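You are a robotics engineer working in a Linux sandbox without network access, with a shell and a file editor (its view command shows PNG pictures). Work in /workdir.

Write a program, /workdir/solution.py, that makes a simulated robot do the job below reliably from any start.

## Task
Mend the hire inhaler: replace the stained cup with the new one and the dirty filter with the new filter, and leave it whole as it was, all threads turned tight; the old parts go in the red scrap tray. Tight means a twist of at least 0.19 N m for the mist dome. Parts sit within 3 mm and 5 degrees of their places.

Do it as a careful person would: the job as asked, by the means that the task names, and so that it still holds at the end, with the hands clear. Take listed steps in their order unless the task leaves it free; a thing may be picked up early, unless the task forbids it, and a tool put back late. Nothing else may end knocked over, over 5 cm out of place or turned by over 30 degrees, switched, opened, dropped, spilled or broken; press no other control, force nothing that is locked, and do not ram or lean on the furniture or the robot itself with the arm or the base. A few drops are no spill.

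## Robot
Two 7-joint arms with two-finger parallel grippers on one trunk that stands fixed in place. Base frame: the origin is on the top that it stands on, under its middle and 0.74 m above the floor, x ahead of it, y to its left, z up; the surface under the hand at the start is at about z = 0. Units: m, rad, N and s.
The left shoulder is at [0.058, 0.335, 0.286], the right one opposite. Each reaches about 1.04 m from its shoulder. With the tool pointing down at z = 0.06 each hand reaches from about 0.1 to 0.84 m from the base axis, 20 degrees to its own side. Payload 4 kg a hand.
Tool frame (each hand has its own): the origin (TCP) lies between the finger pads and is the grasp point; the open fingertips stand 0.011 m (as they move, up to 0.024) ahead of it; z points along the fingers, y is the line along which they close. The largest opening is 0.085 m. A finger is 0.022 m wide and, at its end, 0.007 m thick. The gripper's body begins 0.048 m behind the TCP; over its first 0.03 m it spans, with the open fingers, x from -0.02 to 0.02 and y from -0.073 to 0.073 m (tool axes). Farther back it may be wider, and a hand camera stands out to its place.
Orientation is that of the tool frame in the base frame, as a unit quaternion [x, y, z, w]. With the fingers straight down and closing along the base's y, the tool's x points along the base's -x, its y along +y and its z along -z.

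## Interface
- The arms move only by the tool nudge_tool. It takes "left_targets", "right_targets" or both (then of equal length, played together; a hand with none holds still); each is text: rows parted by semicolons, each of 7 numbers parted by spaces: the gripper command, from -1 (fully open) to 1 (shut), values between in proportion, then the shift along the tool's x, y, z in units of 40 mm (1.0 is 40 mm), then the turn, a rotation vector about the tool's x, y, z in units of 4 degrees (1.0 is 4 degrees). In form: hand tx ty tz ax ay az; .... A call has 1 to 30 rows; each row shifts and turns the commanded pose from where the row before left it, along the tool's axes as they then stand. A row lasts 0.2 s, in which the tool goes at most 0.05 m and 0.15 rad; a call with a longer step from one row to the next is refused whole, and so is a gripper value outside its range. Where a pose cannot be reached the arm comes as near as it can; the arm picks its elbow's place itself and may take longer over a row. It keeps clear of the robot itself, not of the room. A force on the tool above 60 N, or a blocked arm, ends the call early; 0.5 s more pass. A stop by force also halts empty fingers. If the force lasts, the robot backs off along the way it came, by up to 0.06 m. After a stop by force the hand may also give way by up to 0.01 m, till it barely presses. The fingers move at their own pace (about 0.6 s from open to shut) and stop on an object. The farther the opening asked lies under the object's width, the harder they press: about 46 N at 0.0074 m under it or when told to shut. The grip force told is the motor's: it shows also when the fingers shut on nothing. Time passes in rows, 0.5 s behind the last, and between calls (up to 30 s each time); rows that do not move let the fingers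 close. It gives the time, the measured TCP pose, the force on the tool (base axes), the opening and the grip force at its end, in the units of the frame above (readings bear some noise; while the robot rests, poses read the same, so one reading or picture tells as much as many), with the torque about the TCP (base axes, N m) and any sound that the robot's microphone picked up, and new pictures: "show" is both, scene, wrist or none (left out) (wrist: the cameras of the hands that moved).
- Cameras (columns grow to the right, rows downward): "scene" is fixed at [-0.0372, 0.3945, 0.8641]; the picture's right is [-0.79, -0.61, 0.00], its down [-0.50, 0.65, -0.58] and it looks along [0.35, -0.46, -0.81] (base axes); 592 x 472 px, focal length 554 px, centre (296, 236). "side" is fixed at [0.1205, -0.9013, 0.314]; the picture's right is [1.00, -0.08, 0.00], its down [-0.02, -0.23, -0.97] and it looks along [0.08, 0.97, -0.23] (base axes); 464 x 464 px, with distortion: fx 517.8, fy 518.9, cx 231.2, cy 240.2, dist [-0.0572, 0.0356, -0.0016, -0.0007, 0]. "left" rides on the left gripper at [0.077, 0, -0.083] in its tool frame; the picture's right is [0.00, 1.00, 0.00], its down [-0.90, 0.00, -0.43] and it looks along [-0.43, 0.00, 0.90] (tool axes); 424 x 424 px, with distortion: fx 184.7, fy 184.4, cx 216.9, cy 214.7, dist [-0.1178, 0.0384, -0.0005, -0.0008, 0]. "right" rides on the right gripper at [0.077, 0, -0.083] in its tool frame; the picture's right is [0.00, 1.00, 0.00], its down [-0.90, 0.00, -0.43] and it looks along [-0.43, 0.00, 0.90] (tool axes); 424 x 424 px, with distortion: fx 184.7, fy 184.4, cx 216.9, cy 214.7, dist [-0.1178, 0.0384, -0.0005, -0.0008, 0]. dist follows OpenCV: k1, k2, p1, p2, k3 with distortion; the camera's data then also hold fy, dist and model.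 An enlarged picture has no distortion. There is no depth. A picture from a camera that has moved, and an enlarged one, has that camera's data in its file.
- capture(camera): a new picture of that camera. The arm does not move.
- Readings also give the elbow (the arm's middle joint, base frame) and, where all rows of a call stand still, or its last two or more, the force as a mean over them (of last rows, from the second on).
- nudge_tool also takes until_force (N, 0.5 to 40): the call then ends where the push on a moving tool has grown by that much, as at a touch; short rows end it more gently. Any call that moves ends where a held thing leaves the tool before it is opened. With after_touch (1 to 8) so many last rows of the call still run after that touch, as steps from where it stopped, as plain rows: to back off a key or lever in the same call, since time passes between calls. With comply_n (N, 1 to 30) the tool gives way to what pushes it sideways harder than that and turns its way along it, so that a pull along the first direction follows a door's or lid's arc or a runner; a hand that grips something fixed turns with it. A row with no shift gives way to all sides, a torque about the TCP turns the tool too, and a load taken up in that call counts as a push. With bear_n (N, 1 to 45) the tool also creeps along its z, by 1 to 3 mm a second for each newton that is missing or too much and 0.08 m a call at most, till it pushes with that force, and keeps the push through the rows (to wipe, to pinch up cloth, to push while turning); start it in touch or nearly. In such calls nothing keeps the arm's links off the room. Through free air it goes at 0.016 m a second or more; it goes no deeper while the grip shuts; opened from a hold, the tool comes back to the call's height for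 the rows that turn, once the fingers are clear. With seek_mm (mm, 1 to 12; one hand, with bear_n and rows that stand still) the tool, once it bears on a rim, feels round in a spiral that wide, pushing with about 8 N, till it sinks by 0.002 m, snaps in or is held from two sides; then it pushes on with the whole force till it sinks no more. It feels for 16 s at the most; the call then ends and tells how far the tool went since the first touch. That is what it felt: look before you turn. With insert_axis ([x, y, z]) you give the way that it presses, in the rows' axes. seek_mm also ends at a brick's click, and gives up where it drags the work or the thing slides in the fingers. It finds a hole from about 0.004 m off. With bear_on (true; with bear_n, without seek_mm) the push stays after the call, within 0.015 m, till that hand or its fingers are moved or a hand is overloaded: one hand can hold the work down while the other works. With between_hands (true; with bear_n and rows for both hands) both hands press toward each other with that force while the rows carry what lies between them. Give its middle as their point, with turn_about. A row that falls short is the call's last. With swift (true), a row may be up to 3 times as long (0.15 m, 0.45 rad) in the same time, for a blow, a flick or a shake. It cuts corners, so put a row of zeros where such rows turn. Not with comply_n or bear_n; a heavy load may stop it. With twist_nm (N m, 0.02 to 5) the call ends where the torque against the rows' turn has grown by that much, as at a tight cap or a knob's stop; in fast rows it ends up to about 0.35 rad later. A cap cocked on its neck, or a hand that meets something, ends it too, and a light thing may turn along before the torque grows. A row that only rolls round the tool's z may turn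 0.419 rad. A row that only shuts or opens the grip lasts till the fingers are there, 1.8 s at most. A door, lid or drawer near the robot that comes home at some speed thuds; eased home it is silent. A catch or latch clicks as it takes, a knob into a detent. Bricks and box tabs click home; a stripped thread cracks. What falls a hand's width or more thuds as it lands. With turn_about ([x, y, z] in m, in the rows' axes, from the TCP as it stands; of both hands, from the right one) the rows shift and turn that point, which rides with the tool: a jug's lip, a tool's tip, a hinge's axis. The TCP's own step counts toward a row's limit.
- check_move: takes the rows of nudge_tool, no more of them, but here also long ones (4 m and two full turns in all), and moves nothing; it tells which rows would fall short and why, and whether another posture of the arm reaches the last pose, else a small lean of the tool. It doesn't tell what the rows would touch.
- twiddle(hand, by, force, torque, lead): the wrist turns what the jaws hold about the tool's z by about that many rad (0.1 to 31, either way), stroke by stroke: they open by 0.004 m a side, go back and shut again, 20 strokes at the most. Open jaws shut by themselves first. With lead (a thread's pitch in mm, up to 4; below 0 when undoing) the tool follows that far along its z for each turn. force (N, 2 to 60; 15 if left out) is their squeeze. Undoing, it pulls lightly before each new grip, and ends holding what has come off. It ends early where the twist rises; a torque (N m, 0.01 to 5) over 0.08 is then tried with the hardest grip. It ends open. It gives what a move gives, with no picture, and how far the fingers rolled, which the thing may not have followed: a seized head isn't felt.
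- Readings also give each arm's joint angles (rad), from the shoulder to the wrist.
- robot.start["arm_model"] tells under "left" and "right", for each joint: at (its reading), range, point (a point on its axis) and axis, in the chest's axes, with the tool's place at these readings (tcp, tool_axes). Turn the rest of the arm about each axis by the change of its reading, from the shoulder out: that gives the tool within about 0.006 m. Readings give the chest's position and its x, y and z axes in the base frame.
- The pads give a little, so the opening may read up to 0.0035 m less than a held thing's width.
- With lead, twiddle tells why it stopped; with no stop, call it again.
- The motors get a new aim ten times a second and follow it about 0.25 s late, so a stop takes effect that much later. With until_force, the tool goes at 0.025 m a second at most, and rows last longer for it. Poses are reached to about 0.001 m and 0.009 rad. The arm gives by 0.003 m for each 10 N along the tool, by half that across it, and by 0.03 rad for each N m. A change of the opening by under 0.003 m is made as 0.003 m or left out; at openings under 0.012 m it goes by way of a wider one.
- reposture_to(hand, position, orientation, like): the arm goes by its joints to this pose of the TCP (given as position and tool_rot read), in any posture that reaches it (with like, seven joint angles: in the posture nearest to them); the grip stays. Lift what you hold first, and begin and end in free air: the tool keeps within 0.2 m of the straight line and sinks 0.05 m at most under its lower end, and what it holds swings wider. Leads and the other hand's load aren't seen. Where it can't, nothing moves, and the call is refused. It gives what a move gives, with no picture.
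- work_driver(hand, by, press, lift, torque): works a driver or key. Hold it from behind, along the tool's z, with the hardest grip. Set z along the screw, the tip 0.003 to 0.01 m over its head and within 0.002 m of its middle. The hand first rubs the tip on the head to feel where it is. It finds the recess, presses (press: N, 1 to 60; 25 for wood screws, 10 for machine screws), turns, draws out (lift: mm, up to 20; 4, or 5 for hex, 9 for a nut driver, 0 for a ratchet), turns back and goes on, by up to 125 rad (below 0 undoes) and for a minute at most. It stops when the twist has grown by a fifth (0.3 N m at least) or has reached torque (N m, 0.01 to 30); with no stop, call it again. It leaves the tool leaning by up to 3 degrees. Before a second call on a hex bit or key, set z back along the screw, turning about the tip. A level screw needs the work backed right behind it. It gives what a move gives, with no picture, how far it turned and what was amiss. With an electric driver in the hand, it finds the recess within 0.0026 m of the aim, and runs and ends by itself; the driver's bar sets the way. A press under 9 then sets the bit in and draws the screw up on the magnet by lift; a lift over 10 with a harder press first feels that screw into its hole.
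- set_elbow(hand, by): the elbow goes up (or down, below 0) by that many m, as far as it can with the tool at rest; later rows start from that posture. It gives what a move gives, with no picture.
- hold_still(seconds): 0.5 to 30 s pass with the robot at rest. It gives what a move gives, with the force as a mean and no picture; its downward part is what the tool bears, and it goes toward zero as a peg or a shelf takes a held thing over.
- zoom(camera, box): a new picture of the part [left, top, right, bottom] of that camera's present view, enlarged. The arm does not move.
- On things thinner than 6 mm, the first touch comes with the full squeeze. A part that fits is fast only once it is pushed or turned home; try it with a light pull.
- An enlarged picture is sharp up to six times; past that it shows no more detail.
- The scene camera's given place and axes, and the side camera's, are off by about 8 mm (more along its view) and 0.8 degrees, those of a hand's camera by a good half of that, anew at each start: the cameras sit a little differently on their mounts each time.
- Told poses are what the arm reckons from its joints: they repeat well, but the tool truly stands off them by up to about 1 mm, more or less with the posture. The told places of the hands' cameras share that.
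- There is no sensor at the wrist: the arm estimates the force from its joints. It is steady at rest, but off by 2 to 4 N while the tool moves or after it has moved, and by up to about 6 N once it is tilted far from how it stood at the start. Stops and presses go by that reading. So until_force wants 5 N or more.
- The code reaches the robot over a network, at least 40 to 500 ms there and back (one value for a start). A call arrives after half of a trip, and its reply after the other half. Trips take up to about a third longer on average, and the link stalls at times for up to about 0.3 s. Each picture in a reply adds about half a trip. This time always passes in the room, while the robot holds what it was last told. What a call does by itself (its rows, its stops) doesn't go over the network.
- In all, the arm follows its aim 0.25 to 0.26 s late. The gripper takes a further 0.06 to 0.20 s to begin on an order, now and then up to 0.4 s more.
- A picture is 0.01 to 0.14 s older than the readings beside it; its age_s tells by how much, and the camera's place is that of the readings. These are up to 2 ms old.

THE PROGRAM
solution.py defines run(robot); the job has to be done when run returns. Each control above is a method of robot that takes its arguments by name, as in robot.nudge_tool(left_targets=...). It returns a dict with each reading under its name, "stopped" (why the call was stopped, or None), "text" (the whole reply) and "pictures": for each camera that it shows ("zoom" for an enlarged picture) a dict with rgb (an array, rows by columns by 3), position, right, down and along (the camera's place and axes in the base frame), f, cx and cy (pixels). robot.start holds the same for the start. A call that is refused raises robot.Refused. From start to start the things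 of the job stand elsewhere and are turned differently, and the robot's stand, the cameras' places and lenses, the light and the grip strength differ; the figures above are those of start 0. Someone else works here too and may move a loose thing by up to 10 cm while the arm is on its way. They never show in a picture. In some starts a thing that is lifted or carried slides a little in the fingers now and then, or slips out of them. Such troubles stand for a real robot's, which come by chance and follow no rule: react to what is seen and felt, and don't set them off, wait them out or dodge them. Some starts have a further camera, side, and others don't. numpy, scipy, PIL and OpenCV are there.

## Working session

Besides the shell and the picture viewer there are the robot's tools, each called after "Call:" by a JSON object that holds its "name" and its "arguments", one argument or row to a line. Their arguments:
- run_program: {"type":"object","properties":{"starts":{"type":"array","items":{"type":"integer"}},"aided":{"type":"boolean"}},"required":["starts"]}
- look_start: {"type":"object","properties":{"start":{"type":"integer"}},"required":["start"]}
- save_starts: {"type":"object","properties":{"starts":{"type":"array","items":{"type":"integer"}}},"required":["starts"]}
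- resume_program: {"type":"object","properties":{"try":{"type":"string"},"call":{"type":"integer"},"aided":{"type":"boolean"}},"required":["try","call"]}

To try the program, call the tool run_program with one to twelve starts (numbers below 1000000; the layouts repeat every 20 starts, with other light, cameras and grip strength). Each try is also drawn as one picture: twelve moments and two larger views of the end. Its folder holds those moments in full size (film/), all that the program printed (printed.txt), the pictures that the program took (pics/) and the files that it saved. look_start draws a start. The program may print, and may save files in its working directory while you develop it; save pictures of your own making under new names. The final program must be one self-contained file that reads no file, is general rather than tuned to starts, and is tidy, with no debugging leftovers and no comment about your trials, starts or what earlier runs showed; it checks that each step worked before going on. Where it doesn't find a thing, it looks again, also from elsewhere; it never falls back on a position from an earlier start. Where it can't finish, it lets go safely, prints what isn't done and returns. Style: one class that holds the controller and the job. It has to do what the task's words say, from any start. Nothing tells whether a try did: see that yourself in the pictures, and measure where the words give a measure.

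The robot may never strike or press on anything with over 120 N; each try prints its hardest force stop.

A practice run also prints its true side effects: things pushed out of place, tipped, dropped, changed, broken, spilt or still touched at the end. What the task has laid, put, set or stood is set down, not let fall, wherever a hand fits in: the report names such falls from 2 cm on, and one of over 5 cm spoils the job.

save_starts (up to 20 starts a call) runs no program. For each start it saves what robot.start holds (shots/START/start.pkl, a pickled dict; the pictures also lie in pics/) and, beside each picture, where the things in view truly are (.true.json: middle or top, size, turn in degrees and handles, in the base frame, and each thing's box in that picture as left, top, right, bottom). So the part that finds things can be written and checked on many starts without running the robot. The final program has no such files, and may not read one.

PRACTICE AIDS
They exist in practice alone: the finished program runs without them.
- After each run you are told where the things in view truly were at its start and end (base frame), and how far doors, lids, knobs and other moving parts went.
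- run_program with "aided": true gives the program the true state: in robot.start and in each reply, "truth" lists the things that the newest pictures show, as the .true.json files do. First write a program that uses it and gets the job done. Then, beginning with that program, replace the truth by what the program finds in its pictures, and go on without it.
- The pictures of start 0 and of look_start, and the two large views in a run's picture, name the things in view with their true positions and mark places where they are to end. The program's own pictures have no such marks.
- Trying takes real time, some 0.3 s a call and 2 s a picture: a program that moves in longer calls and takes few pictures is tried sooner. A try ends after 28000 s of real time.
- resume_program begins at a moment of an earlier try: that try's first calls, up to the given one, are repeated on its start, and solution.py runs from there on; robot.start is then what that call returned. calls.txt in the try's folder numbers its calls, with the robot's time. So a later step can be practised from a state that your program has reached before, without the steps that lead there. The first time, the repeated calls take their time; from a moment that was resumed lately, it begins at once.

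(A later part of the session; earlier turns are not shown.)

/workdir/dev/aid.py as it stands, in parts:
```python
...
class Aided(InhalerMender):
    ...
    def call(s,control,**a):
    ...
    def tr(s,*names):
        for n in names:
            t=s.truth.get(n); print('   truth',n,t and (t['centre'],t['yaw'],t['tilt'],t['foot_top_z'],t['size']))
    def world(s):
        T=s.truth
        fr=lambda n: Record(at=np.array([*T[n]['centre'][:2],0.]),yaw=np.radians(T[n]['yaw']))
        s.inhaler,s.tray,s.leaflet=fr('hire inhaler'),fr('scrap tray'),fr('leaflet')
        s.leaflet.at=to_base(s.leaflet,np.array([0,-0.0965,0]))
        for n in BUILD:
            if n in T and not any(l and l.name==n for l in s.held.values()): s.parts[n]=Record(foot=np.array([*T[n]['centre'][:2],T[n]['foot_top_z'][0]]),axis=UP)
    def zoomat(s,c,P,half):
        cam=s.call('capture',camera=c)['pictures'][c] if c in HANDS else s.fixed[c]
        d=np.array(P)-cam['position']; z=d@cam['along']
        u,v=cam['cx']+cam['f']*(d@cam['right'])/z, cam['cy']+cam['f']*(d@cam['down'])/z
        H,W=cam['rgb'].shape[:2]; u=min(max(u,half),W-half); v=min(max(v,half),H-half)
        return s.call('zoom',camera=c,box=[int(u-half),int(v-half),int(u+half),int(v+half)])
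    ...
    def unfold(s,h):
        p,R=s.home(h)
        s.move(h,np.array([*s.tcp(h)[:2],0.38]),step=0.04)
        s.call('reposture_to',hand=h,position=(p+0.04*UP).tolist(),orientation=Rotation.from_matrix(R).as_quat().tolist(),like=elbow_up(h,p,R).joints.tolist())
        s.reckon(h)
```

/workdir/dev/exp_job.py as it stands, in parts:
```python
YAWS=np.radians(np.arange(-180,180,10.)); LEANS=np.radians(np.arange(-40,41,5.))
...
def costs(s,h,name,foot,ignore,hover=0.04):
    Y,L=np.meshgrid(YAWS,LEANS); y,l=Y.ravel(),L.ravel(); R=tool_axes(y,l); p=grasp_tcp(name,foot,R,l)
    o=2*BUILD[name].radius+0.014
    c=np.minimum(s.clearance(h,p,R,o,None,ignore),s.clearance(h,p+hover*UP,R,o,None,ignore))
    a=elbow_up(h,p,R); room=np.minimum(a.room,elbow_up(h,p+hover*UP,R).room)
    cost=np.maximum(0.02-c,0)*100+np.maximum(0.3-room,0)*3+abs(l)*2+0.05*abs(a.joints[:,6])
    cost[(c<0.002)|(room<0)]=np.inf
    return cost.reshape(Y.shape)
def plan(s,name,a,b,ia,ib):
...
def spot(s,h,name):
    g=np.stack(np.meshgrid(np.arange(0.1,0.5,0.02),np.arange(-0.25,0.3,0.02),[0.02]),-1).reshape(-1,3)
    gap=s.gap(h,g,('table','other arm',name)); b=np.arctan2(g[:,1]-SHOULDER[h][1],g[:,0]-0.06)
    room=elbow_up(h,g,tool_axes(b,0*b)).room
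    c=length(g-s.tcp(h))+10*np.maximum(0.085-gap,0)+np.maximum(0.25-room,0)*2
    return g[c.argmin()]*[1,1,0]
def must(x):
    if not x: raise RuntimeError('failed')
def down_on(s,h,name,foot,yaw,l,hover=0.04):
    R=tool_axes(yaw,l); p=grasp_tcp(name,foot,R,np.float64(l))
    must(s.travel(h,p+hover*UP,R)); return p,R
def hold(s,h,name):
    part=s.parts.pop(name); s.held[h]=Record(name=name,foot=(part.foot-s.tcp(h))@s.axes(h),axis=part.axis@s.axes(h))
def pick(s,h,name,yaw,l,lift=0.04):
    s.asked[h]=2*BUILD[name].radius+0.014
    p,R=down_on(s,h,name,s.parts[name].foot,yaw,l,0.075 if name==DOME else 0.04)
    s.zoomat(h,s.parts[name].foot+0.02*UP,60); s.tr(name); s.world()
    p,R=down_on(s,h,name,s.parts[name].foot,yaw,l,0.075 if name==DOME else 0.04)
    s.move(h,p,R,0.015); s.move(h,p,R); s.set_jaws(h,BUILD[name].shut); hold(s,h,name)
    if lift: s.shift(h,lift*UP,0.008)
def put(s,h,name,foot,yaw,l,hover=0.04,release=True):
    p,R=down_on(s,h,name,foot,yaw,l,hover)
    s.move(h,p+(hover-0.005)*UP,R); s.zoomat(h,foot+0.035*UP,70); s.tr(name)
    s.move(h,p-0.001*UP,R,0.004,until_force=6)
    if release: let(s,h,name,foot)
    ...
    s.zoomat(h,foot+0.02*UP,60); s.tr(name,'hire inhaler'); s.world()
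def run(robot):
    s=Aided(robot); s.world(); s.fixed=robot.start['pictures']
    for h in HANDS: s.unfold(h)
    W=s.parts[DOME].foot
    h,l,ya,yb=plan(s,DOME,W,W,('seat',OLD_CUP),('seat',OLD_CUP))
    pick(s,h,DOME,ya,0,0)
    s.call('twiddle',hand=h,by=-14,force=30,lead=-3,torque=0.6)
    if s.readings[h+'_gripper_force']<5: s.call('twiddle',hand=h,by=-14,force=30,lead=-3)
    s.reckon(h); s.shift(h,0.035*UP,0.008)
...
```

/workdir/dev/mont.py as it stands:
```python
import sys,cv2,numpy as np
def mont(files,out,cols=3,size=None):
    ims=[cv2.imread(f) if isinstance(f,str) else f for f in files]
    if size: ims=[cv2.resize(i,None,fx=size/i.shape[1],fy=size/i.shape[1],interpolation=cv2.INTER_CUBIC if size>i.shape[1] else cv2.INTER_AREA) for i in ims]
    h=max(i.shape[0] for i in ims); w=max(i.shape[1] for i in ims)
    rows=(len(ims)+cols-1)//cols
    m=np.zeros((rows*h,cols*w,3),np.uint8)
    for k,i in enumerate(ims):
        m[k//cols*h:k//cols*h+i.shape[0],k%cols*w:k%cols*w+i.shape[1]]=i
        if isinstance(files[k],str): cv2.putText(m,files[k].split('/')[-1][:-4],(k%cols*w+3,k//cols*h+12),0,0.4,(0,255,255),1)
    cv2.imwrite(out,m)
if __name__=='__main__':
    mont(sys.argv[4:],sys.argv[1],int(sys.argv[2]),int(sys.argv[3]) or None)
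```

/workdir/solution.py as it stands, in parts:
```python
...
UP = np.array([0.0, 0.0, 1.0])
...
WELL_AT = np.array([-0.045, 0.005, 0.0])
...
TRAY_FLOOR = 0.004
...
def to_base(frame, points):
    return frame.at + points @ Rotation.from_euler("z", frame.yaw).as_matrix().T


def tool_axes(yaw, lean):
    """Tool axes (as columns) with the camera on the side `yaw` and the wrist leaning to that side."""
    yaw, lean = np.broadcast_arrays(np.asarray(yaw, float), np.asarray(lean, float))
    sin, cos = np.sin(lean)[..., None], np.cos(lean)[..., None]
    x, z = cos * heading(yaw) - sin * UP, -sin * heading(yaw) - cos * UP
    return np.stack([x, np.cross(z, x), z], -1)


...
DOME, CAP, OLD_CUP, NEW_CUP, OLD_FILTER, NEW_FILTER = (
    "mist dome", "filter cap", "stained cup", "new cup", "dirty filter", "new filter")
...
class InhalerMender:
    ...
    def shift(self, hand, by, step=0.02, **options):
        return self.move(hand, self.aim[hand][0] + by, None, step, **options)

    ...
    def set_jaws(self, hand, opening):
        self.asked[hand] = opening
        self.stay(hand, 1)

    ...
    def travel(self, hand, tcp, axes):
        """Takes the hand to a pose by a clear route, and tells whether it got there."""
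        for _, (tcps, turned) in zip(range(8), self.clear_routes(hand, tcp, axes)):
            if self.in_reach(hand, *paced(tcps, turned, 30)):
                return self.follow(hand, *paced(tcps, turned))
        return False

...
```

```bash
cd /workdir && sed -e 's/q=\[[^]]*\]//' runs/012_start7/printed.txt | cut -c1-230 | tail -75; ls runs/012_start7/pics | tr '\n' ' '
```

```text
   truth stained cup ([0.373, -0.223, 0.058], -85.0, 0, [0.039, 0.077], [0.036, 0.036, 0.038])
 nudg t=130.9 l p=[ 0.3733 -0.2233  0.0521] y=-60.0 l=-0.3 F=[0.6, 0.2, 2.4] T=[-0.26, 0.22, 0.02] o=0.0357 gf=18.9  {'until_force': 6} 
 nudg t=132.2 l p=[ 0.3729 -0.2231  0.0509] y=-60.0 l=-0.2 F=[-0.4, 0.1, 1.0] T=[-0.2, 0.03, 0.13] o=0.0504 gf=0.1   
 nudg t=133.4 l p=[ 0.3731 -0.2231  0.0906] y=-60.0 l=0.1 F=[0.7, -0.4, 0.0] T=[0.03, -0.07, 0.08] o=0.0504 gf=0.1   
   truth stained cup ([0.373, -0.223, 0.023], -85.0, 0, [0.004, 0.042], [0.036, 0.036, 0.038])
   truth hire inhaler ([0.321, 0.03, 0.037], -75.0, 0, [0.0, 0.074], [0.21, 0.13, 0.074])
 nudg t=141.7 l p=[0.5302 0.3316 0.3407] y=0.2 l=0.0 F=[0.0, 1.3, 0.0] T=[-0.23, 0.16, -0.07] o=0.0504 gf=0.0   
 nudg t=144.3 l p=[0.421  0.5042 0.341 ] y=25.7 l=0.1 F=[-0.2, 0.6, -0.7] T=[0.1, 0.11, -0.09] o=0.0504 gf=0.0   
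REAL 180.24827885627747
 nudg t=150.7 r p=[ 0.3426 -0.0305  0.1205] y=-74.9 l=9.7 F=[-1.1, 0.9, 1.9] T=[-0.14, -0.06, 0.23] o=0.0483 gf=0.1   
   truth filter cap ([0.341, -0.027, 0.071], -75.0, 0, [0.055, 0.086], [0.034, 0.034, 0.031])
 nudg t=153.2 r p=[ 0.3417 -0.0296  0.1251] y=-75.4 l=10.0 F=[0.1, -0.1, 0.0] T=[0.0, 0.04, 0.24] o=0.0483 gf=0.1   
 nudg t=154.8 r p=[ 0.3418 -0.0299  0.0846] y=-75.1 l=10.1 F=[0.8, 0.4, 1.8] T=[-0.18, 0.19, 0.26] o=0.0483 gf=0.1   
 nudg t=155.8 r p=[ 0.3418 -0.0299  0.0847] y=-75.0 l=10.0 F=[0.8, 0.5, 1.9] T=[-0.2, 0.19, 0.26] o=0.0483 gf=0.0   
 nudg t=157.9 r p=[ 0.342  -0.0298  0.0848] y=-75.1 l=10.1 F=[0.4, 0.4, 1.9] T=[-0.15, 0.16, 0.25] o=0.034 gf=39.3   
namespace(joints=array([ 0.5558,  0.5352,  0.    ,  2.2201, -1.1585,  0.4244, -0.9557]), room=np.float64(0.37073020777384147), elbow=array([0.2424, 0.2167, 0.6481]), wrist=array([0.3429, 0.1543, 0.3573]), bearing=np.float64(-0.555
   check ['left hand would fall short: row 6, 7, 9 (row 6: joint 6 at its end (1 is at the shoulder); short by 0.021 m and 0.0 rad; another posture of the arm reaches the last pose)']
   check ['left hand would fall short: row 6, 7, 8, 9, 10, 11, 12, 13, 14, 15, 16, 17, 18 (row 6: joint 6 at its end (1 is at the shoulder); short by 0.028 m and 0.0 rad; another posture of the arm reaches the last pose)']
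   check ['left hand would fall short: row 6, 7, 8, 9, 10, 11, 12, 13, 14, 15, 16, 17, 18 (row 6: joint 6 at its end (1 is at the shoulder); short by 0.028 m and 0.0 rad; another posture of the arm reaches the last pose)']
   check ['left hand would fall short: row 6, 7, 8, 9, 11 (row 6: joint 6 at its end (1 is at the shoulder); short by 0.027 m and 0.0 rad; another posture of the arm reaches the last pose)']
   check ['left hand would fall short: row 6, 7, 10 (row 6: joint 6 at its end (1 is at the shoulder); short by 0.025 m and 0.017 rad; another posture of the arm reaches the last pose)']
   check ['left hand would fall short: row 6, 7, 8, 10 (row 6: joint 6 at its end (1 is at the shoulder); short by 0.029 m and 0.017 rad; another posture of the arm reaches the last pose)']
   check ['left hand would fall short: row 6, 7, 11, 12 (row 6: joint 6 at its end (1 is at the shoulder); short by 0.041 m and 0.0 rad; another posture of the arm reaches the last pose)']
 nudg t=167.9 l p=[0.316  0.0827 0.2532] y=84.9 l=24.7 F=[-0.1, -0.2, 0.7] T=[0.04, 0.1, 0.13] o=0.0 gf=28.6   
 nudg t=169.7 l p=[0.3157 0.0834 0.134 ] y=84.8 l=24.6 F=[0.7, 0.6, 0.9] T=[-0.04, 0.03, -0.04] o=0.0 gf=29.3   
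 nudg t=171.4 l p=[0.3317 0.024  0.0967] y=84.9 l=24.9 F=[0.8, 0.5, 0.7] T=[0.0, 0.14, 0.03] o=0.0 gf=29.4   
 nudg t=171.4 r p=[ 0.342  -0.0298  0.0848] y=-75.1 l=10.1 F=[0.5, 0.8, 2.1] T=[-0.19, 0.21, 0.26] o=0.034 gf=39.8   
 nudg t=174.1 l p=[0.3325 0.0246 0.0782] y=84.9 l=25.0 F=[-0.7, 0.8, 1.0] T=[0.11, -0.14, 0.05] o=0.0 gf=29.5  {'until_force': 6} ["stopped in row 9 (left hand): the force on the tool changed by as much as was asked (hand on the o
 nudg t=174.1 r p=[ 0.342  -0.0299  0.0848] y=-75.0 l=10.1 F=[0.3, 0.5, 2.5] T=[-0.18, 0.16, 0.24] o=0.034 gf=39.7  {'until_force': 6} ["stopped in row 9 (left hand): the force on the tool changed by as much as was asked (hand on 
 nudg t=175.9 l p=[0.3323 0.0245 0.0781] y=84.8 l=25.0 F=[-5.3, 4.6, 29.5] T=[0.27, 0.03, 0.09] o=0.0 gf=30.1  {'bear_n': 30, 'bear_on': True, 'insert_axis': [0.4225963325114984, -0.0024095615237379464, 0.9063148094128742]} 
 nudg t=175.9 r p=[ 0.342  -0.0299  0.0848] y=-75.1 l=10.1 F=[0.7, 0.5, 1.8] T=[-0.2, 0.17, 0.25] o=0.034 gf=39.6  {'bear_n': 30, 'bear_on': True, 'insert_axis': [0.4225963325114984, -0.0024095615237379464, 0.9063148094128742]} 
   truth hire inhaler ([0.321, 0.03, 0.037], -75.0, 0, [0.0, 0.074], [0.21, 0.13, 0.074])
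 nudg t=178.3 l p=[0.3323 0.0245 0.0782] y=84.8 l=25.0 F=[-4.7, 4.2, 29.2] T=[0.27, 0.03, 0.06] o=0.0 gf=30.3   
 nudg t=178.3 r p=[ 0.342  -0.0299  0.0848] y=-75.1 l=10.1 F=[1.4, 1.0, -1.1] T=[-0.15, 0.13, 0.25] o=0.034 gf=40.0   
 nudg t=179.4 l p=[0.3323 0.0245 0.0782] y=84.8 l=25.1 F=[-5.0, 4.2, 28.9] T=[0.26, 0.03, 0.09] o=0.0 gf=30.4   
 nudg t=179.4 r p=[ 0.342  -0.0299  0.0848] y=-75.1 l=10.1 F=[2.0, 0.8, -4.7] T=[-0.16, 0.14, 0.25] o=0.034 gf=39.7   
 nudg t=180.5 l p=[0.3323 0.0245 0.0781] y=84.7 l=25.1 F=[-4.9, 4.4, 30.2] T=[0.29, 0.03, 0.03] o=0.0 gf=29.6   
 nudg t=180.5 r p=[ 0.342  -0.0298  0.0848] y=-75.1 l=10.1 F=[2.3, 0.9, -8.0] T=[-0.21, 0.13, 0.25] o=0.034 gf=39.4   
 nudg t=181.5 l p=[0.3323 0.0245 0.0782] y=84.7 l=25.1 F=[-4.9, 4.9, 30.2] T=[0.25, -0.04, -0.01] o=0.0 gf=30.0   
 nudg t=181.5 r p=[ 0.342  -0.0299  0.0848] y=-75.1 l=10.1 F=[3.0, 0.7, -11.1] T=[-0.21, 0.18, 0.27] o=0.034 gf=39.7   
 nudg t=182.6 l p=[0.3323 0.0245 0.0781] y=84.9 l=25.1 F=[-4.5, 4.4, 29.5] T=[0.34, -0.05, -0.04] o=0.0 gf=30.0   ['heard: pop']
 nudg t=182.6 r p=[ 0.3429 -0.0279  0.0937] y=-74.9 l=10.3 F=[0.8, 1.5, 0.8] T=[-0.09, 0.24, 0.23] o=0.034 gf=39.5   ['heard: pop']
 nudg t=184.4 l p=[0.3323 0.0245 0.0781] y=84.9 l=25.2 F=[-4.5, 4.1, 28.9] T=[0.31, -0.04, 0.0] o=0.0 gf=29.9   
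 nudg t=184.4 r p=[ 0.342  -0.0298  0.0913] y=-75.1 l=10.0 F=[1.0, 1.1, 1.8] T=[-0.15, 0.23, 0.29] o=0.034 gf=39.6   
 nudg t=185.4 l p=[0.3323 0.0245 0.0781] y=84.9 l=25.2 F=[-4.4, 4.0, 28.9] T=[0.33, -0.04, 0.0] o=0.0 gf=29.9   
 nudg t=185.4 r p=[ 0.342  -0.0298  0.0914] y=-75.1 l=10.0 F=[1.0, 0.8, 1.8] T=[-0.12, 0.23, 0.29] o=0.034 gf=39.7   
 nudg t=186.5 l p=[0.3323 0.0245 0.0781] y=84.9 l=25.2 F=[-4.5, 4.1, 28.9] T=[0.31, -0.04, 0.02] o=0.0 gf=30.3   
 nudg t=186.5 r p=[ 0.3419 -0.0298  0.0927] y=-75.1 l=10.0 F=[0.6, 0.8, 1.4] T=[-0.11, 0.14, 0.27] o=0.034 gf=39.6   
 nudg t=187.5 l p=[0.3323 0.0245 0.0781] y=84.9 l=25.2 F=[-4.5, 4.1, 28.9] T=[0.31, -0.04, 0.02] o=0.0 gf=29.8   
 nudg t=187.5 r p=[ 0.342  -0.03    0.0939] y=-75.1 l=10.0 F=[0.5, 0.9, 1.4] T=[-0.09, 0.14, 0.23] o=0.034 gf=39.8   
 nudg t=188.6 l p=[0.3323 0.0245 0.0781] y=84.9 l=25.2 F=[-4.6, 4.0, 28.9] T=[0.33, -0.05, 0.04] o=0.0 gf=30.2   
 nudg t=188.6 r p=[ 0.3419 -0.03    0.0951] y=-75.1 l=10.0 F=[0.5, 0.4, 0.7] T=[0.02, 0.12, 0.22] o=0.034 gf=39.6   
 nudg t=189.7 l p=[0.3323 0.0245 0.0781] y=84.9 l=25.2 F=[-4.4, 4.0, 28.8] T=[0.32, -0.04, 0.04] o=0.0 gf=30.2   
 nudg t=189.7 r p=[ 0.3417 -0.0298  0.096 ] y=-75.1 l=10.0 F=[0.4, 0.7, 1.5] T=[-0.03, 0.06, 0.21] o=0.034 gf=39.5   
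 nudg t=190.7 l p=[0.3323 0.0245 0.0781] y=85.1 l=25.1 F=[-4.6, 4.1, 28.7] T=[0.3, -0.07, 0.07] o=0.0 gf=30.1   
 nudg t=190.7 r p=[ 0.3417 -0.0298  0.0971] y=-74.9 l=10.0 F=[0.0, 1.2, 0.7] T=[-0.1, -0.03, 0.15] o=0.034 gf=39.9   
 nudg t=191.7 l p=[0.3323 0.0245 0.0781] y=85.1 l=25.1 F=[-4.5, 4.1, 28.9] T=[0.3, -0.05, 0.07] o=0.0 gf=29.8   
 nudg t=191.7 r p=[ 0.3417 -0.0298  0.098 ] y=-74.9 l=10.0 F=[0.9, 0.6, 0.6] T=[-0.03, 0.12, 0.13] o=0.034 gf=39.8   
 nudg t=192.8 l p=[0.3323 0.0245 0.0781] y=85.1 l=25.1 F=[-4.5, 4.0, 28.7] T=[0.3, -0.05, 0.07] o=0.0 gf=29.4   
 nudg t=192.8 r p=[ 0.3417 -0.0298  0.0993] y=-74.9 l=10.0 F=[0.5, 0.6, 0.3] T=[-0.07, 0.06, 0.18] o=0.034 gf=40.2   
 nudg t=193.8 l p=[0.3323 0.0245 0.0781] y=85.1 l=25.1 F=[-4.4, 4.1, 29.0] T=[0.32, -0.04, 0.06] o=0.0 gf=29.8   
 nudg t=193.8 r p=[ 0.3417 -0.0297  0.1004] y=-74.9 l=10.0 F=[0.1, 0.9, -0.4] T=[-0.12, -0.06, 0.22] o=0.034 gf=40.3   
 nudg t=194.9 l p=[0.3323 0.0245 0.0781] y=85.1 l=25.1 F=[-4.4, 4.1, 28.7] T=[0.3, -0.04, 0.06] o=0.0 gf=29.7   
 nudg t=194.9 r p=[ 0.3417 -0.0296  0.1012] y=-74.9 l=10.0 F=[0.5, 0.8, -0.9] T=[-0.09, -0.03, 0.26] o=0.034 gf=39.7   
 nudg t=196.8 l p=[0.3323 0.0245 0.0781] y=85.1 l=25.1 F=[-4.6, 4.2, 28.8] T=[0.3, -0.05, 0.08] o=0.0 gf=30.1   
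 nudg t=196.8 r p=[ 0.3419 -0.03    0.1254] y=-75.1 l=10.0 F=[0.1, 0.4, -0.3] T=[0.02, 0.05, 0.18] o=0.034 gf=40.0   
   truth hire inhaler ([0.321, 0.029, 0.037], -75.0, 0, [0.0, 0.074], [0.21, 0.13, 0.074])
   truth filter cap ([0.341, -0.027, 0.111], -75.0, 0, [0.096, 0.127], [0.034, 0.034, 0.031])
   truth dirty filter ([0.341, -0.027, 0.066], -75.0, 0, [0.052, 0.08], [0.017, 0.017, 0.028])
 nudg t=198.6 l p=[0.3316 0.0245 0.0968] y=85.1 l=24.9 F=[0.9, 0.4, 0.5] T=[0.11, 0.07, -0.13] o=0.0 gf=28.9   
 nudg t=198.6 r p=[ 0.3418 -0.03    0.1252] y=-75.1 l=10.0 F=[0.2, 0.6, -0.3] T=[-0.01, 0.06, 0.18] o=0.034 gf=40.2   
 nudg t=200.4 l p=[0.316  0.0818 0.1572] y=85.2 l=25.1 F=[-0.6, 0.8, 0.4] T=[0.08, -0.07, -0.04] o=0.0 gf=29.5   
 nudg t=200.4 r p=[ 0.3417 -0.03    0.1251] y=-75.1 l=10.0 F=[0.1, 0.5, -0.2] T=[0.0, 0.05, 0.17] o=0.034 gf=39.8   
dict_keys(['new cup', 'new filter', 'mist dome', 'mouthpiece', 'filter cap', 'stained cup', 'red scrap tray', 'scrap tray', 'wash bottle', 'leaflet', 'sea salt spray box', 'hire inhaler', 'dirty filter'])
REAL 257.77235198020935
000_left.json 000_left.png 000_right.json 000_right.png 000_scene.json 000_scene.png 000_side.json 000_side.png 013_right.json 013_right.png 014_zoom.json 014_zoom.png 029_right.json 029_right.png 030_zoom.json 030_zoom.png 035_right.json 035_right.png 036_zoom.json 036_zoom.png 044_left.json 044_left.png 045_zoom.json 045_zoom.png 057_left.json 057_left.png 058_zoom.json 058_zoom.png 063_left.json 063_left.png 064_zoom.json 064_zoom.png 072_right.json 072_right.png 073_zoom.json 073_zoom.png 094_zoom.json 094_zoom.png 114_zoom.json 114_zoom.png 
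```

```bash
cd /workdir && P=runs/012_start7/pics; python3 dev/mont.py /tmp/m.png 3 424 $P/014_zoom.png $P/030_zoom.png $P/036_zoom.png $P/045_zoom.png $P/058_zoom.png $P/064_zoom.png $P/073_zoom.png $P/094_zoom.png $P/114_zoom.png; cat runs/012_start7/calls.txt | tail -8
```

```text
91 191.7 s nudge_tool
92 192.8 s nudge_tool
93 193.8 s nudge_tool
94 194.9 s nudge_tool
95 196.8 s nudge_tool
96 197.2 s zoom
97 198.6 s nudge_tool
98 200.4 s nudge_tool
```

View /tmp/m.png

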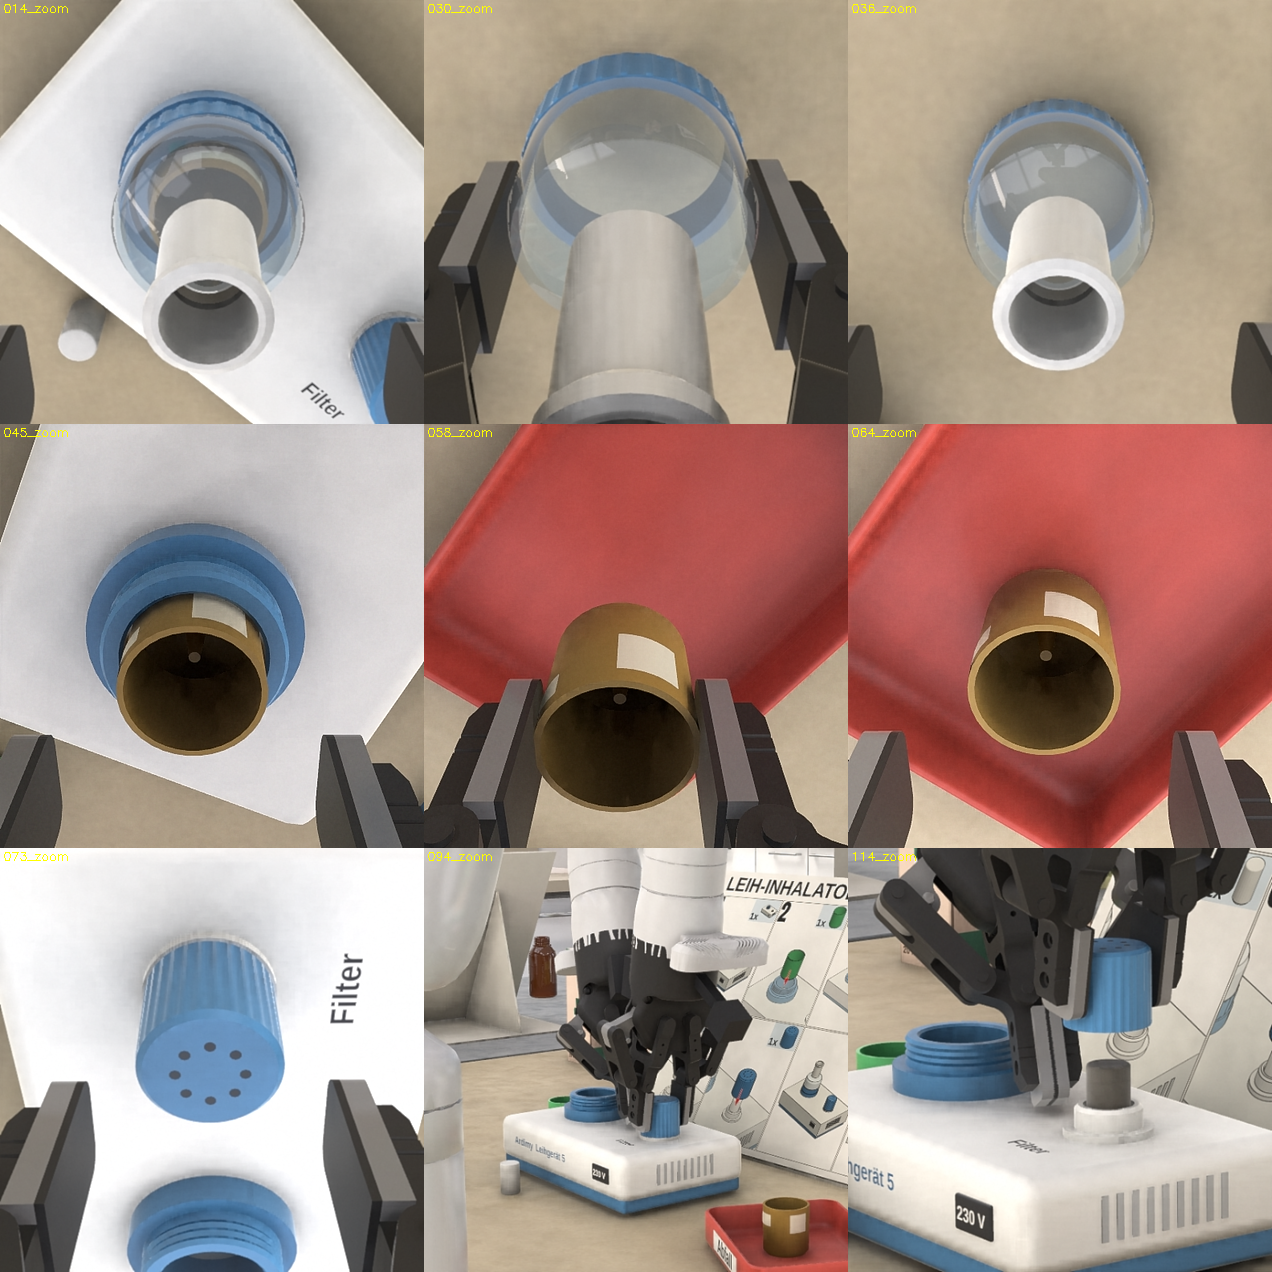

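```bash
cd /workdir && python3 - <<'E'
s=open('dev/exp_job.py').read()
i=s.index('def run(robot):')
open('dev/exp_lib.py','w').write(s[:i])
E
cat > dev/exp2.py <<'E'
def run(robot):
    s=Aided(robot)
    s.fixed={c:s.call('capture',camera=c)['pictures'][c] for c in ('scene','side')}
    s.asked['left']=s.asked['right']=0
    s.world(); hold(s,'right',CAP)
    s.asked['left']=0.05
    s.unfold('left')
    h='right'
    S=spot(s,h,CAP); c=costs(s,h,CAP,S,())[10]
    put(s,h,CAP,S,YAWS[c.argmin()],np.radians(10),0.02)
    F=s.parts[OLD_FILTER].foot
    s.zoomat('side',F+0.01*UP,20)
    T=to_base(s.tray,np.array([0.03,0,TRAY_FLOOR]))
    h,l,ya,yb=plan(s,OLD_FILTER,F,T,('seat',),())
    pick(s,h,OLD_FILTER,ya,l,0)
    for k in range(3): s.shift(h,0.0015*UP)
    s.shift(h,0.03*UP,0.005)
    put(s,h,OLD_FILTER,T,yb,l)
    s.zoomat('side',F+0.01*UP,20)
    W=to_base(s.inhaler,WELL_AT+0.052*UP)
    s.zoomat('side',W+0.01*UP,25)
    for P in (F,W):
        R=tool_axes(np.float64(ya),np.radians(-25.6)); cam=P+0.14*UP
        must(s.travel(h,cam-R@np.array([0.077,0,-0.083]),R)); s.zoomat(h,P+0.01*UP,36 if P is F else 50)
    s.call('capture',camera='scene'); s.world()
    h,l,ya,yb=plan(s,NEW_FILTER,s.parts[NEW_FILTER].foot,F,(),('seat',))
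    pick(s,h,NEW_FILTER,ya,l)
    p,R=down_on(s,h,NEW_FILTER,F,yb,l,0.025)
    s.zoomat(h,F+0.02*UP,50); s.zoomat('side',F+0.02*UP,25); s.tr(NEW_FILTER,'hire inhaler')
    print(F)
E
cat src/*.py dev/aid.py dev/exp_lib.py dev/exp2.py > solution.py
```

```text
(no output)
```

Call:
{"name": "resume_program", "arguments": {
  "try": "012_start7",
  "call": 98,
  "aided": true
}}

```text
start 7: the program ran to its end; ended at 282 s after 68 calls; force stops 0; side effects: hi filter is still touched; picture: runs/013_start7/film.png
truly, at the start (base frame, m): new cup middle [0.322, 0.211, 0.019], turned 177.0 degrees; new filter middle [0.219, 0.026, 0.014], turned -50.0 degrees; mist dome middle [0.314, 0.074, 0.09], turned -75.0 degrees; mouthpiece middle [0.314, 0.074, 0.126], turned -75.0 degrees; filter cap middle [0.341, -0.028, 0.071], turned -75.0 degrees; stained cup middle [0.314, 0.074, 0.071], turned -75.0 degrees; red scrap tray top [0.37, -0.248, 0.004], turned -98.0 degrees; scrap tray middle [0.37, -0.248, 0.014], turned -98.0 degrees; wash bottle middle [0.697, -0.338, 0.105], turned -100.0 degrees; leaflet middle [0.55, 0.07, 0.133], turned -71.0 degrees; sea salt spray box middle [0.49, 0.503, 0.075], turned -79.0 degrees; sea salt spray box middle [0.463, 0.584, 0.075], turned -72.0 degrees; hire inhaler middle [0.32, 0.029, 0.037], turned -75.0 degrees
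truly, at the end (base frame, m): new cup middle [0.322, 0.211, 0.019], turned 177.0 degrees; new filter middle [0.339, -0.026, 0.094], turned 28.0 degrees; mist dome middle [0.14, 0.09, 0.028], turned -56.0 degrees; mouthpiece middle [0.14, 0.09, 0.064], turned -56.0 degrees; filter cap middle [0.16, -0.05, 0.016], turned 70.0 degrees; stained cup middle [0.373, -0.223, 0.023], turned -85.0 degrees; dirty filter middle [0.345, -0.028, 0.068], turned -82.0 degrees; red scrap tray top [0.37, -0.248, 0.004], turned -98.0 degrees; hire inhaler middle [0.321, 0.03, 0.037], turned -75.0 degrees; leaflet middle [0.55, 0.07, 0.133], turned -71.0 degrees; scrap tray middle [0.37, -0.248, 0.014], turned -98.0 degrees; sea salt spray box middle [0.49, 0.503, 0.075], turned -79.0 degrees; sea salt spray box middle [0.463, 0.584, 0.075], turned -72.0 degrees
.7] {'until_force': 6} 
 nudg t=251.6 r p=[ 0.3653 -0.2782  0.0416] y=80.0 l=0.1 F=[-0.9, 0.8, 2.7] T=[-0.19, -0.03, 0.23] o=0.0308 gf=0.0 q=[-0.1, 0.6, -0.4, 2.3, 0.5, 0.4, 0.7]  
 nudg t=252.8 r p=[ 0.3657 -0.2779  0.0817] y=80.0 l=0.2 F=[-0.7, 0.6, -1.4] T=[-0.04, -0.04, 0.21] o=0.0308 gf=0.0 q=[-0.2, 0.5, -0.5, 2.2, 0.4, 0.5, 0.8]  
   truth dirty filter ([0.341, -0.027, 0.066], -77.0, 0, [0.052, 0.08], [0.017, 0.017, 0.028])
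   truth hire inhaler ([0.321, 0.029, 0.037], -75.0, 0, [0.0, 0.074], [0.21, 0.13, 0.074])
 nudg t=258.6 r p=[ 0.3192 -0.0525  0.0839] y=49.9 l=-25.6 F=[-0.4, -1.1, 0.6] T=[0.09, -0.12, 0.27] o=0.0308 gf=0.0 q=[0.7, 0.4, -0.1, 2.5, 0.0, -0.2, 0.0]  
 nudg t=262.3 r p=[0.289  0.0444 0.0833] y=50.1 l=-25.0 F=[-4.9, -9.1, 3.1] T=[0.14, 0.26, 0.49] o=0.0313 gf=0.6 q=[1.2, 0.5, 0.2, 2.3, -0.2, -0.1, 0.0]  
PLAN new filter (np.float64(1.7069845597803315), 'right', np.float64(0.0), np.float64(0.3490658503988659), np.float64(1.5707963267948966))
 nudg t=265.6 l p=[0.4203 0.5039 0.3404] y=25.7 l=0.1 F=[0.3, 0.9, 0.0] T=[-0.14, 0.22, 0.25] o=0.0504 gf=0.1 q=[-0.4, 0.2, 0.0, 1.5, -0.0, 1.4, 0.0]  
 nudg t=268.5 r p=[0.2213 0.0276 0.0778] y=19.7 l=-0.5 F=[1.0, 0.3, 0.4] T=[0.11, 0.17, 0.26] o=0.0308 gf=0.0 q=[1.5, 0.6, 0.5, 2.0, -0.4, 0.6, -0.4]  
   truth new filter ([0.219, 0.026, 0.014], -50.0, 0, [0.0, 0.028], [0.017, 0.017, 0.028])
 nudg t=270.9 r p=[0.2208 0.0268 0.0779] y=20.3 l=-0.3 F=[0.2, 0.6, 0.7] T=[0.1, 0.09, 0.25] o=0.0308 gf=0.1 q=[1.5, 0.6, 0.5, 2.0, -0.4, 0.6, -0.4]  
 nudg t=272.4 r p=[0.2204 0.0269 0.0377] y=19.9 l=-0.2 F=[-0.3, 1.8, 1.0] T=[-0.21, 0.11, 0.11] o=0.0308 gf=0.2 q=[1.4, 0.6, 0.4, 2.1, -0.5, 0.5, -0.3]  
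 nudg t=273.4 r p=[0.2204 0.0271 0.0383] y=19.9 l=-0.3 F=[-0.5, 1.7, 1.0] T=[-0.19, 0.08, 0.11] o=0.0308 gf=0.1 q=[1.4, 0.6, 0.4, 2.1, -0.5, 0.5, -0.3]  
 nudg t=274.6 r p=[0.2197 0.0261 0.0384] y=19.9 l=-0.3 F=[0.0, 2.4, 1.2] T=[-0.29, 0.14, 0.05] o=0.0156 gf=4.3 q=[1.4, 0.6, 0.4, 2.1, -0.5, 0.5, -0.3]  
 nudg t=276.5 r p=[0.2193 0.0266 0.0791] y=19.9 l=-0.3 F=[0.0, 1.1, 1.2] T=[-0.19, 0.14, 0.07] o=0.0156 gf=4.6 q=[1.5, 0.6, 0.5, 2.0, -0.4, 0.6, -0.4]  
 nudg t=280.3 r p=[ 0.3392 -0.0263  0.1169] y=90.1 l=-0.0 F=[-5.3, 2.2, 5.2] T=[-0.29, 0.26, 0.19] o=0.0147 gf=4.4 q=[1.0, 0.5, 0.2, 1.9, -0.1, 0.8, 0.9]  
   truth new filter ([0.339, -0.026, 0.094], 28.0, 5, [0.079, 0.109], [0.017, 0.017, 0.028])
   truth hire inhaler ([0.321, 0.03, 0.037], -75.0, 0, [0.0, 0.074], [0.21, 0.13, 0.074])
[ 0.341 -0.027  0.052]
```

```bash
cd /workdir && sed -e 's/q=\[[^]]*\]//' runs/013_start7/printed.txt | cut -c1-200 | head -32; python3 dev/mont.py /tmp/m.png 4 380 runs/013_start7/pics/*zoom.png; ls runs/013_start7/pics/*zoom.png | wc -l
```

```text
 nudg t=203.5 l p=[0.3166 0.0821 0.3792] y=85.2 l=25.0 F=[2.0, 0.4, 2.2] T=[0.12, 0.24, -0.15] o=0.0504 gf=0.0   
 repo t=209.6 l p=[0.4201 0.5042 0.3794] y=26.1 l=0.2 F=[-0.1, 1.7, 0.4] T=[-0.1, 0.04, 0.12] o=0.0504 gf=0.1   
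 nudg t=216.0 r p=[ 0.1604 -0.0472  0.0496] y=70.1 l=10.0 F=[-0.7, 0.8, 0.3] T=[-0.26, -0.14, 0.29] o=0.034 gf=39.5   
 nudg t=217.1 r p=[ 0.1615 -0.0478  0.0454] y=70.0 l=10.1 F=[-0.9, 1.2, 2.3] T=[-0.16, -0.08, 0.27] o=0.034 gf=39.4   
   truth filter cap ([0.161, -0.05, 0.031], 70.0, 0, [0.016, 0.047], [0.034, 0.034, 0.031])
 nudg t=220.3 r p=[ 0.1612 -0.0469  0.0296] y=70.0 l=10.0 F=[-0.2, -0.2, 2.2] T=[0.15, 0.19, 0.21] o=0.034 gf=39.7  {'until_force': 6} ["stopped in row 5 (right hand): the force on the tool changed by
 nudg t=221.8 r p=[ 0.1613 -0.047   0.0296] y=70.0 l=10.0 F=[0.0, -0.2, 2.1] T=[0.14, 0.22, 0.21] o=0.0476 gf=0.1   
 nudg t=223.0 r p=[ 0.1617 -0.0477  0.0703] y=70.0 l=10.0 F=[0.2, 1.3, -0.6] T=[-0.42, 0.16, 0.1] o=0.0476 gf=0.1   
   truth filter cap ([0.16, -0.05, 0.016], 70.0, 0, [0.0, 0.031], [0.034, 0.034, 0.031])
   truth hire inhaler ([0.321, 0.029, 0.037], -75.0, 0, [0.0, 0.074], [0.21, 0.13, 0.074])
PLAN dirty filter (np.float64(0.4443499287390962), 'right', np.float64(0.0), np.float64(0.8726646259971648), np.float64(1.3962634015954636))
 nudg t=226.7 l p=[0.4202 0.504  0.3398] y=25.5 l=0.2 F=[0.2, 0.9, 0.2] T=[-0.13, 0.21, 0.25] o=0.0504 gf=0.1   
 nudg t=230.1 r p=[ 0.3418 -0.0272  0.1304] y=49.9 l=-0.0 F=[-0.6, 0.5, 0.6] T=[-0.14, 0.06, 0.17] o=0.0308 gf=0.1   
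   truth dirty filter ([0.341, -0.027, 0.066], -75.0, 0, [0.052, 0.08], [0.017, 0.017, 0.028])
 nudg t=232.6 r p=[ 0.3404 -0.0272  0.1291] y=49.9 l=0.1 F=[0.2, 0.9, 0.6] T=[-0.15, 0.18, 0.12] o=0.0308 gf=0.1   
 nudg t=234.1 r p=[ 0.3409 -0.0271  0.0904] y=49.9 l=0.1 F=[0.6, 1.0, 1.2] T=[-0.1, 0.32, 0.15] o=0.0308 gf=0.1   
 nudg t=235.2 r p=[ 0.341  -0.027   0.0908] y=49.9 l=0.1 F=[0.5, 1.2, 1.4] T=[-0.12, 0.32, 0.15] o=0.0308 gf=0.1   
 nudg t=236.4 r p=[ 0.341  -0.027   0.0907] y=49.9 l=0.1 F=[0.4, 1.1, 1.3] T=[-0.11, 0.3, 0.15] o=0.0152 gf=4.5   
 nudg t=237.5 r p=[ 0.3411 -0.0271  0.0915] y=49.9 l=0.1 F=[0.7, 0.8, 1.0] T=[-0.08, 0.35, 0.12] o=0.0152 gf=4.3   
 nudg t=238.5 r p=[ 0.3411 -0.027   0.0935] y=49.9 l=0.1 F=[0.2, 1.3, -0.2] T=[-0.09, 0.25, 0.1] o=0.0152 gf=4.7   
 nudg t=239.6 r p=[ 0.341  -0.0269  0.0944] y=49.9 l=0.1 F=[0.0, 0.5, -1.1] T=[0.05, 0.23, 0.06] o=0.0152 gf=4.3   
 nudg t=241.6 r p=[ 0.3408 -0.0277  0.1246] y=49.9 l=0.1 F=[0.0, 0.9, -1.8] T=[0.0, 0.07, 0.27] o=0.0136 gf=0.0   ['stopped in row 6 (right hand): the held thing left the tool; the commanded pose is n
 nudg t=245.2 r p=[ 0.3658 -0.2774  0.0821] y=80.0 l=0.1 F=[0.0, 0.0, 1.6] T=[-0.05, 0.07, 0.41] o=0.0136 gf=0.0   
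 nudg t=246.2 r p=[ 0.3657 -0.2779  0.0777] y=80.0 l=0.1 F=[-0.4, -0.6, 0.8] T=[0.09, 0.15, 0.26] o=0.0136 gf=0.1   
   truth dirty filter ([0.341, -0.027, 0.066], -77.0, 0, [0.052, 0.08], [0.017, 0.017, 0.028])
 nudg t=250.1 r p=[ 0.3652 -0.2781  0.0414] y=80.0 l=0.1 F=[-0.7, 0.8, 2.8] T=[-0.19, 0.0, 0.23] o=0.0136 gf=0.0  {'until_force': 6} 
 nudg t=251.6 r p=[ 0.3653 -0.2782  0.0416] y=80.0 l=0.1 F=[-0.9, 0.8, 2.7] T=[-0.19, -0.03, 0.23] o=0.0308 gf=0.0   
 nudg t=252.8 r p=[ 0.3657 -0.2779  0.0817] y=80.0 l=0.2 F=[-0.7, 0.6, -1.4] T=[-0.04, -0.04, 0.21] o=0.0308 gf=0.0   
   truth dirty filter ([0.341, -0.027, 0.066], -77.0, 0, [0.052, 0.08], [0.017, 0.017, 0.028])
   truth hire inhaler ([0.321, 0.029, 0.037], -75.0, 0, [0.0, 0.074], [0.21, 0.13, 0.074])
 nudg t=258.6 r p=[ 0.3192 -0.0525  0.0839] y=49.9 l=-25.6 F=[-0.4, -1.1, 0.6] T=[0.09, -0.12, 0.27] o=0.0308 gf=0.0   
 nudg t=262.3 r p=[0.289  0.0444 0.0833] y=50.1 l=-25.0 F=[-4.9, -9.1, 3.1] T=[0.14, 0.26, 0.49] o=0.0313 gf=0.6   
13
```

View /tmp/m.png

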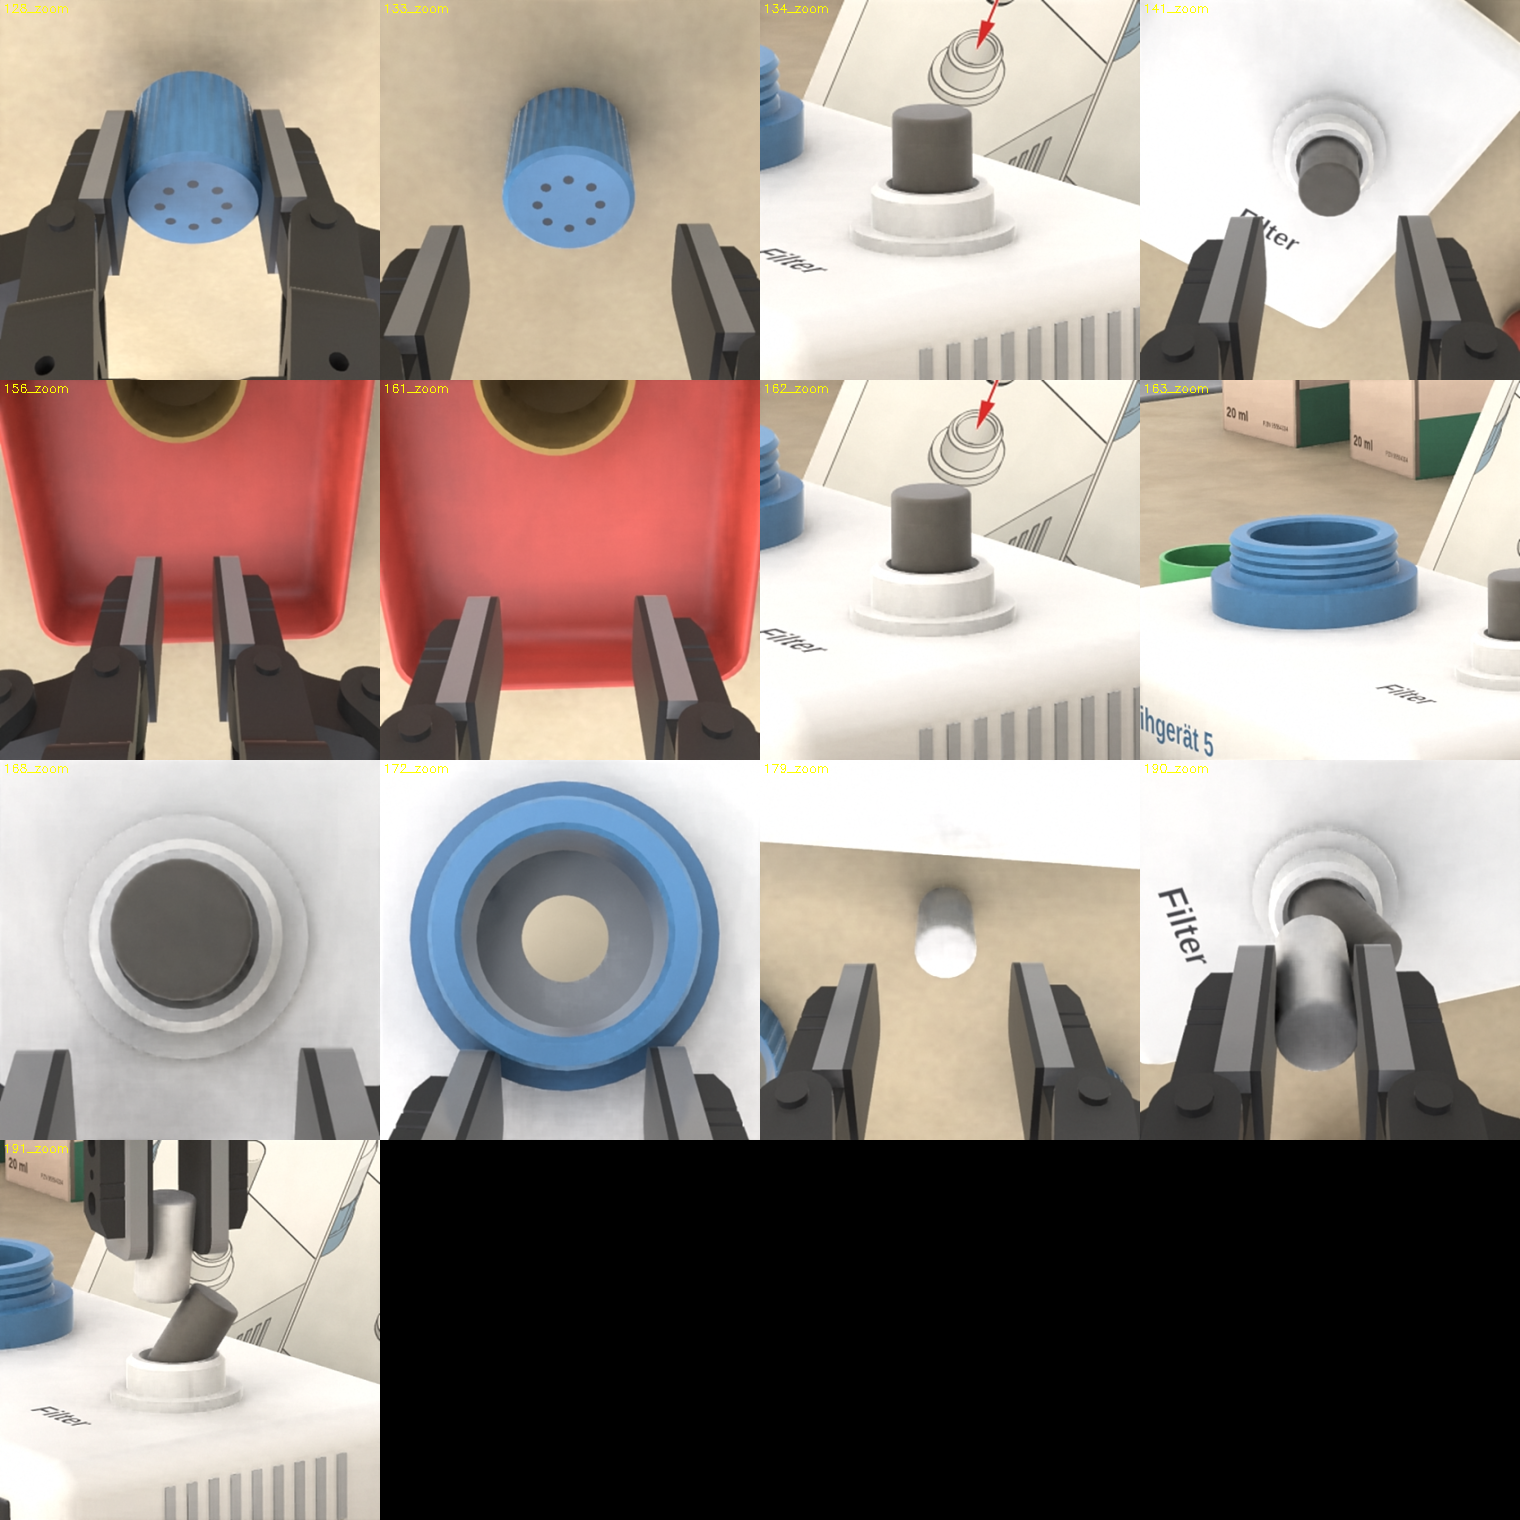

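```bash
cd /workdir && sed -n '115,130p' runs/013_start7/calls.txt; grep -n "left the tool" runs/013_start7/printed.txt | cut -c150-
```

```text
115 226.7 s nudge_tool
116 227.1 s check_move
117 230.1 s nudge_tool
118 230.5 s capture
119 231.0 s zoom
120 231.5 s check_move
121 232.6 s nudge_tool
122 234.1 s nudge_tool
123 235.2 s nudge_tool
124 236.4 s nudge_tool
125 237.5 s nudge_tool
126 238.5 s nudge_tool
127 239.6 s nudge_tool
128 241.6 s nudge_tool
129 241.9 s check_move
130 245.2 s nudge_tool
-0.2]  ['stopped in row 6 (right hand): the held thing left the tool; the commanded pose is now the measured one']
```

```bash
cd /workdir && cat > dev/exp2.py <<'E'
def run(robot):
    s=Aided(robot)
    s.fixed={c:s.call('capture',camera=c)['pictures'][c] for c in ('scene','side')}
    s.asked['left']=0.05; s.asked['right']=0.031
    s.call('capture',camera='right')
    s.world(); h='right'
    F=s.parts[OLD_FILTER].foot
    s.set_jaws(h,0.0135)
    for k in range(4):
        s.shift(h,0.002*UP); s.zoomat('side',F+0.02*UP,25); s.tr(OLD_FILTER)
    s.set_jaws(h,0.03); s.shift(h,-0.008*UP)
    for o in (0.0135,0.0105,0.0075,0.004,0.0):
        s.set_jaws(h,o); s.zoomat(h,F+0.02*UP,50); s.tr(OLD_FILTER)
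    for k in range(6):
        s.shift(h,0.002*UP); s.zoomat('side',F+0.02*UP,25); s.tr(OLD_FILTER)
    s.shift(h,-0.012*UP,0.002);s.set_jaws(h,0.03);s.zoomat(h,F+0.02*UP,50); s.tr(OLD_FILTER)
E
cat src/*.py dev/aid.py dev/exp_lib.py dev/exp2.py > solution.py
```

```text
(no output)
```

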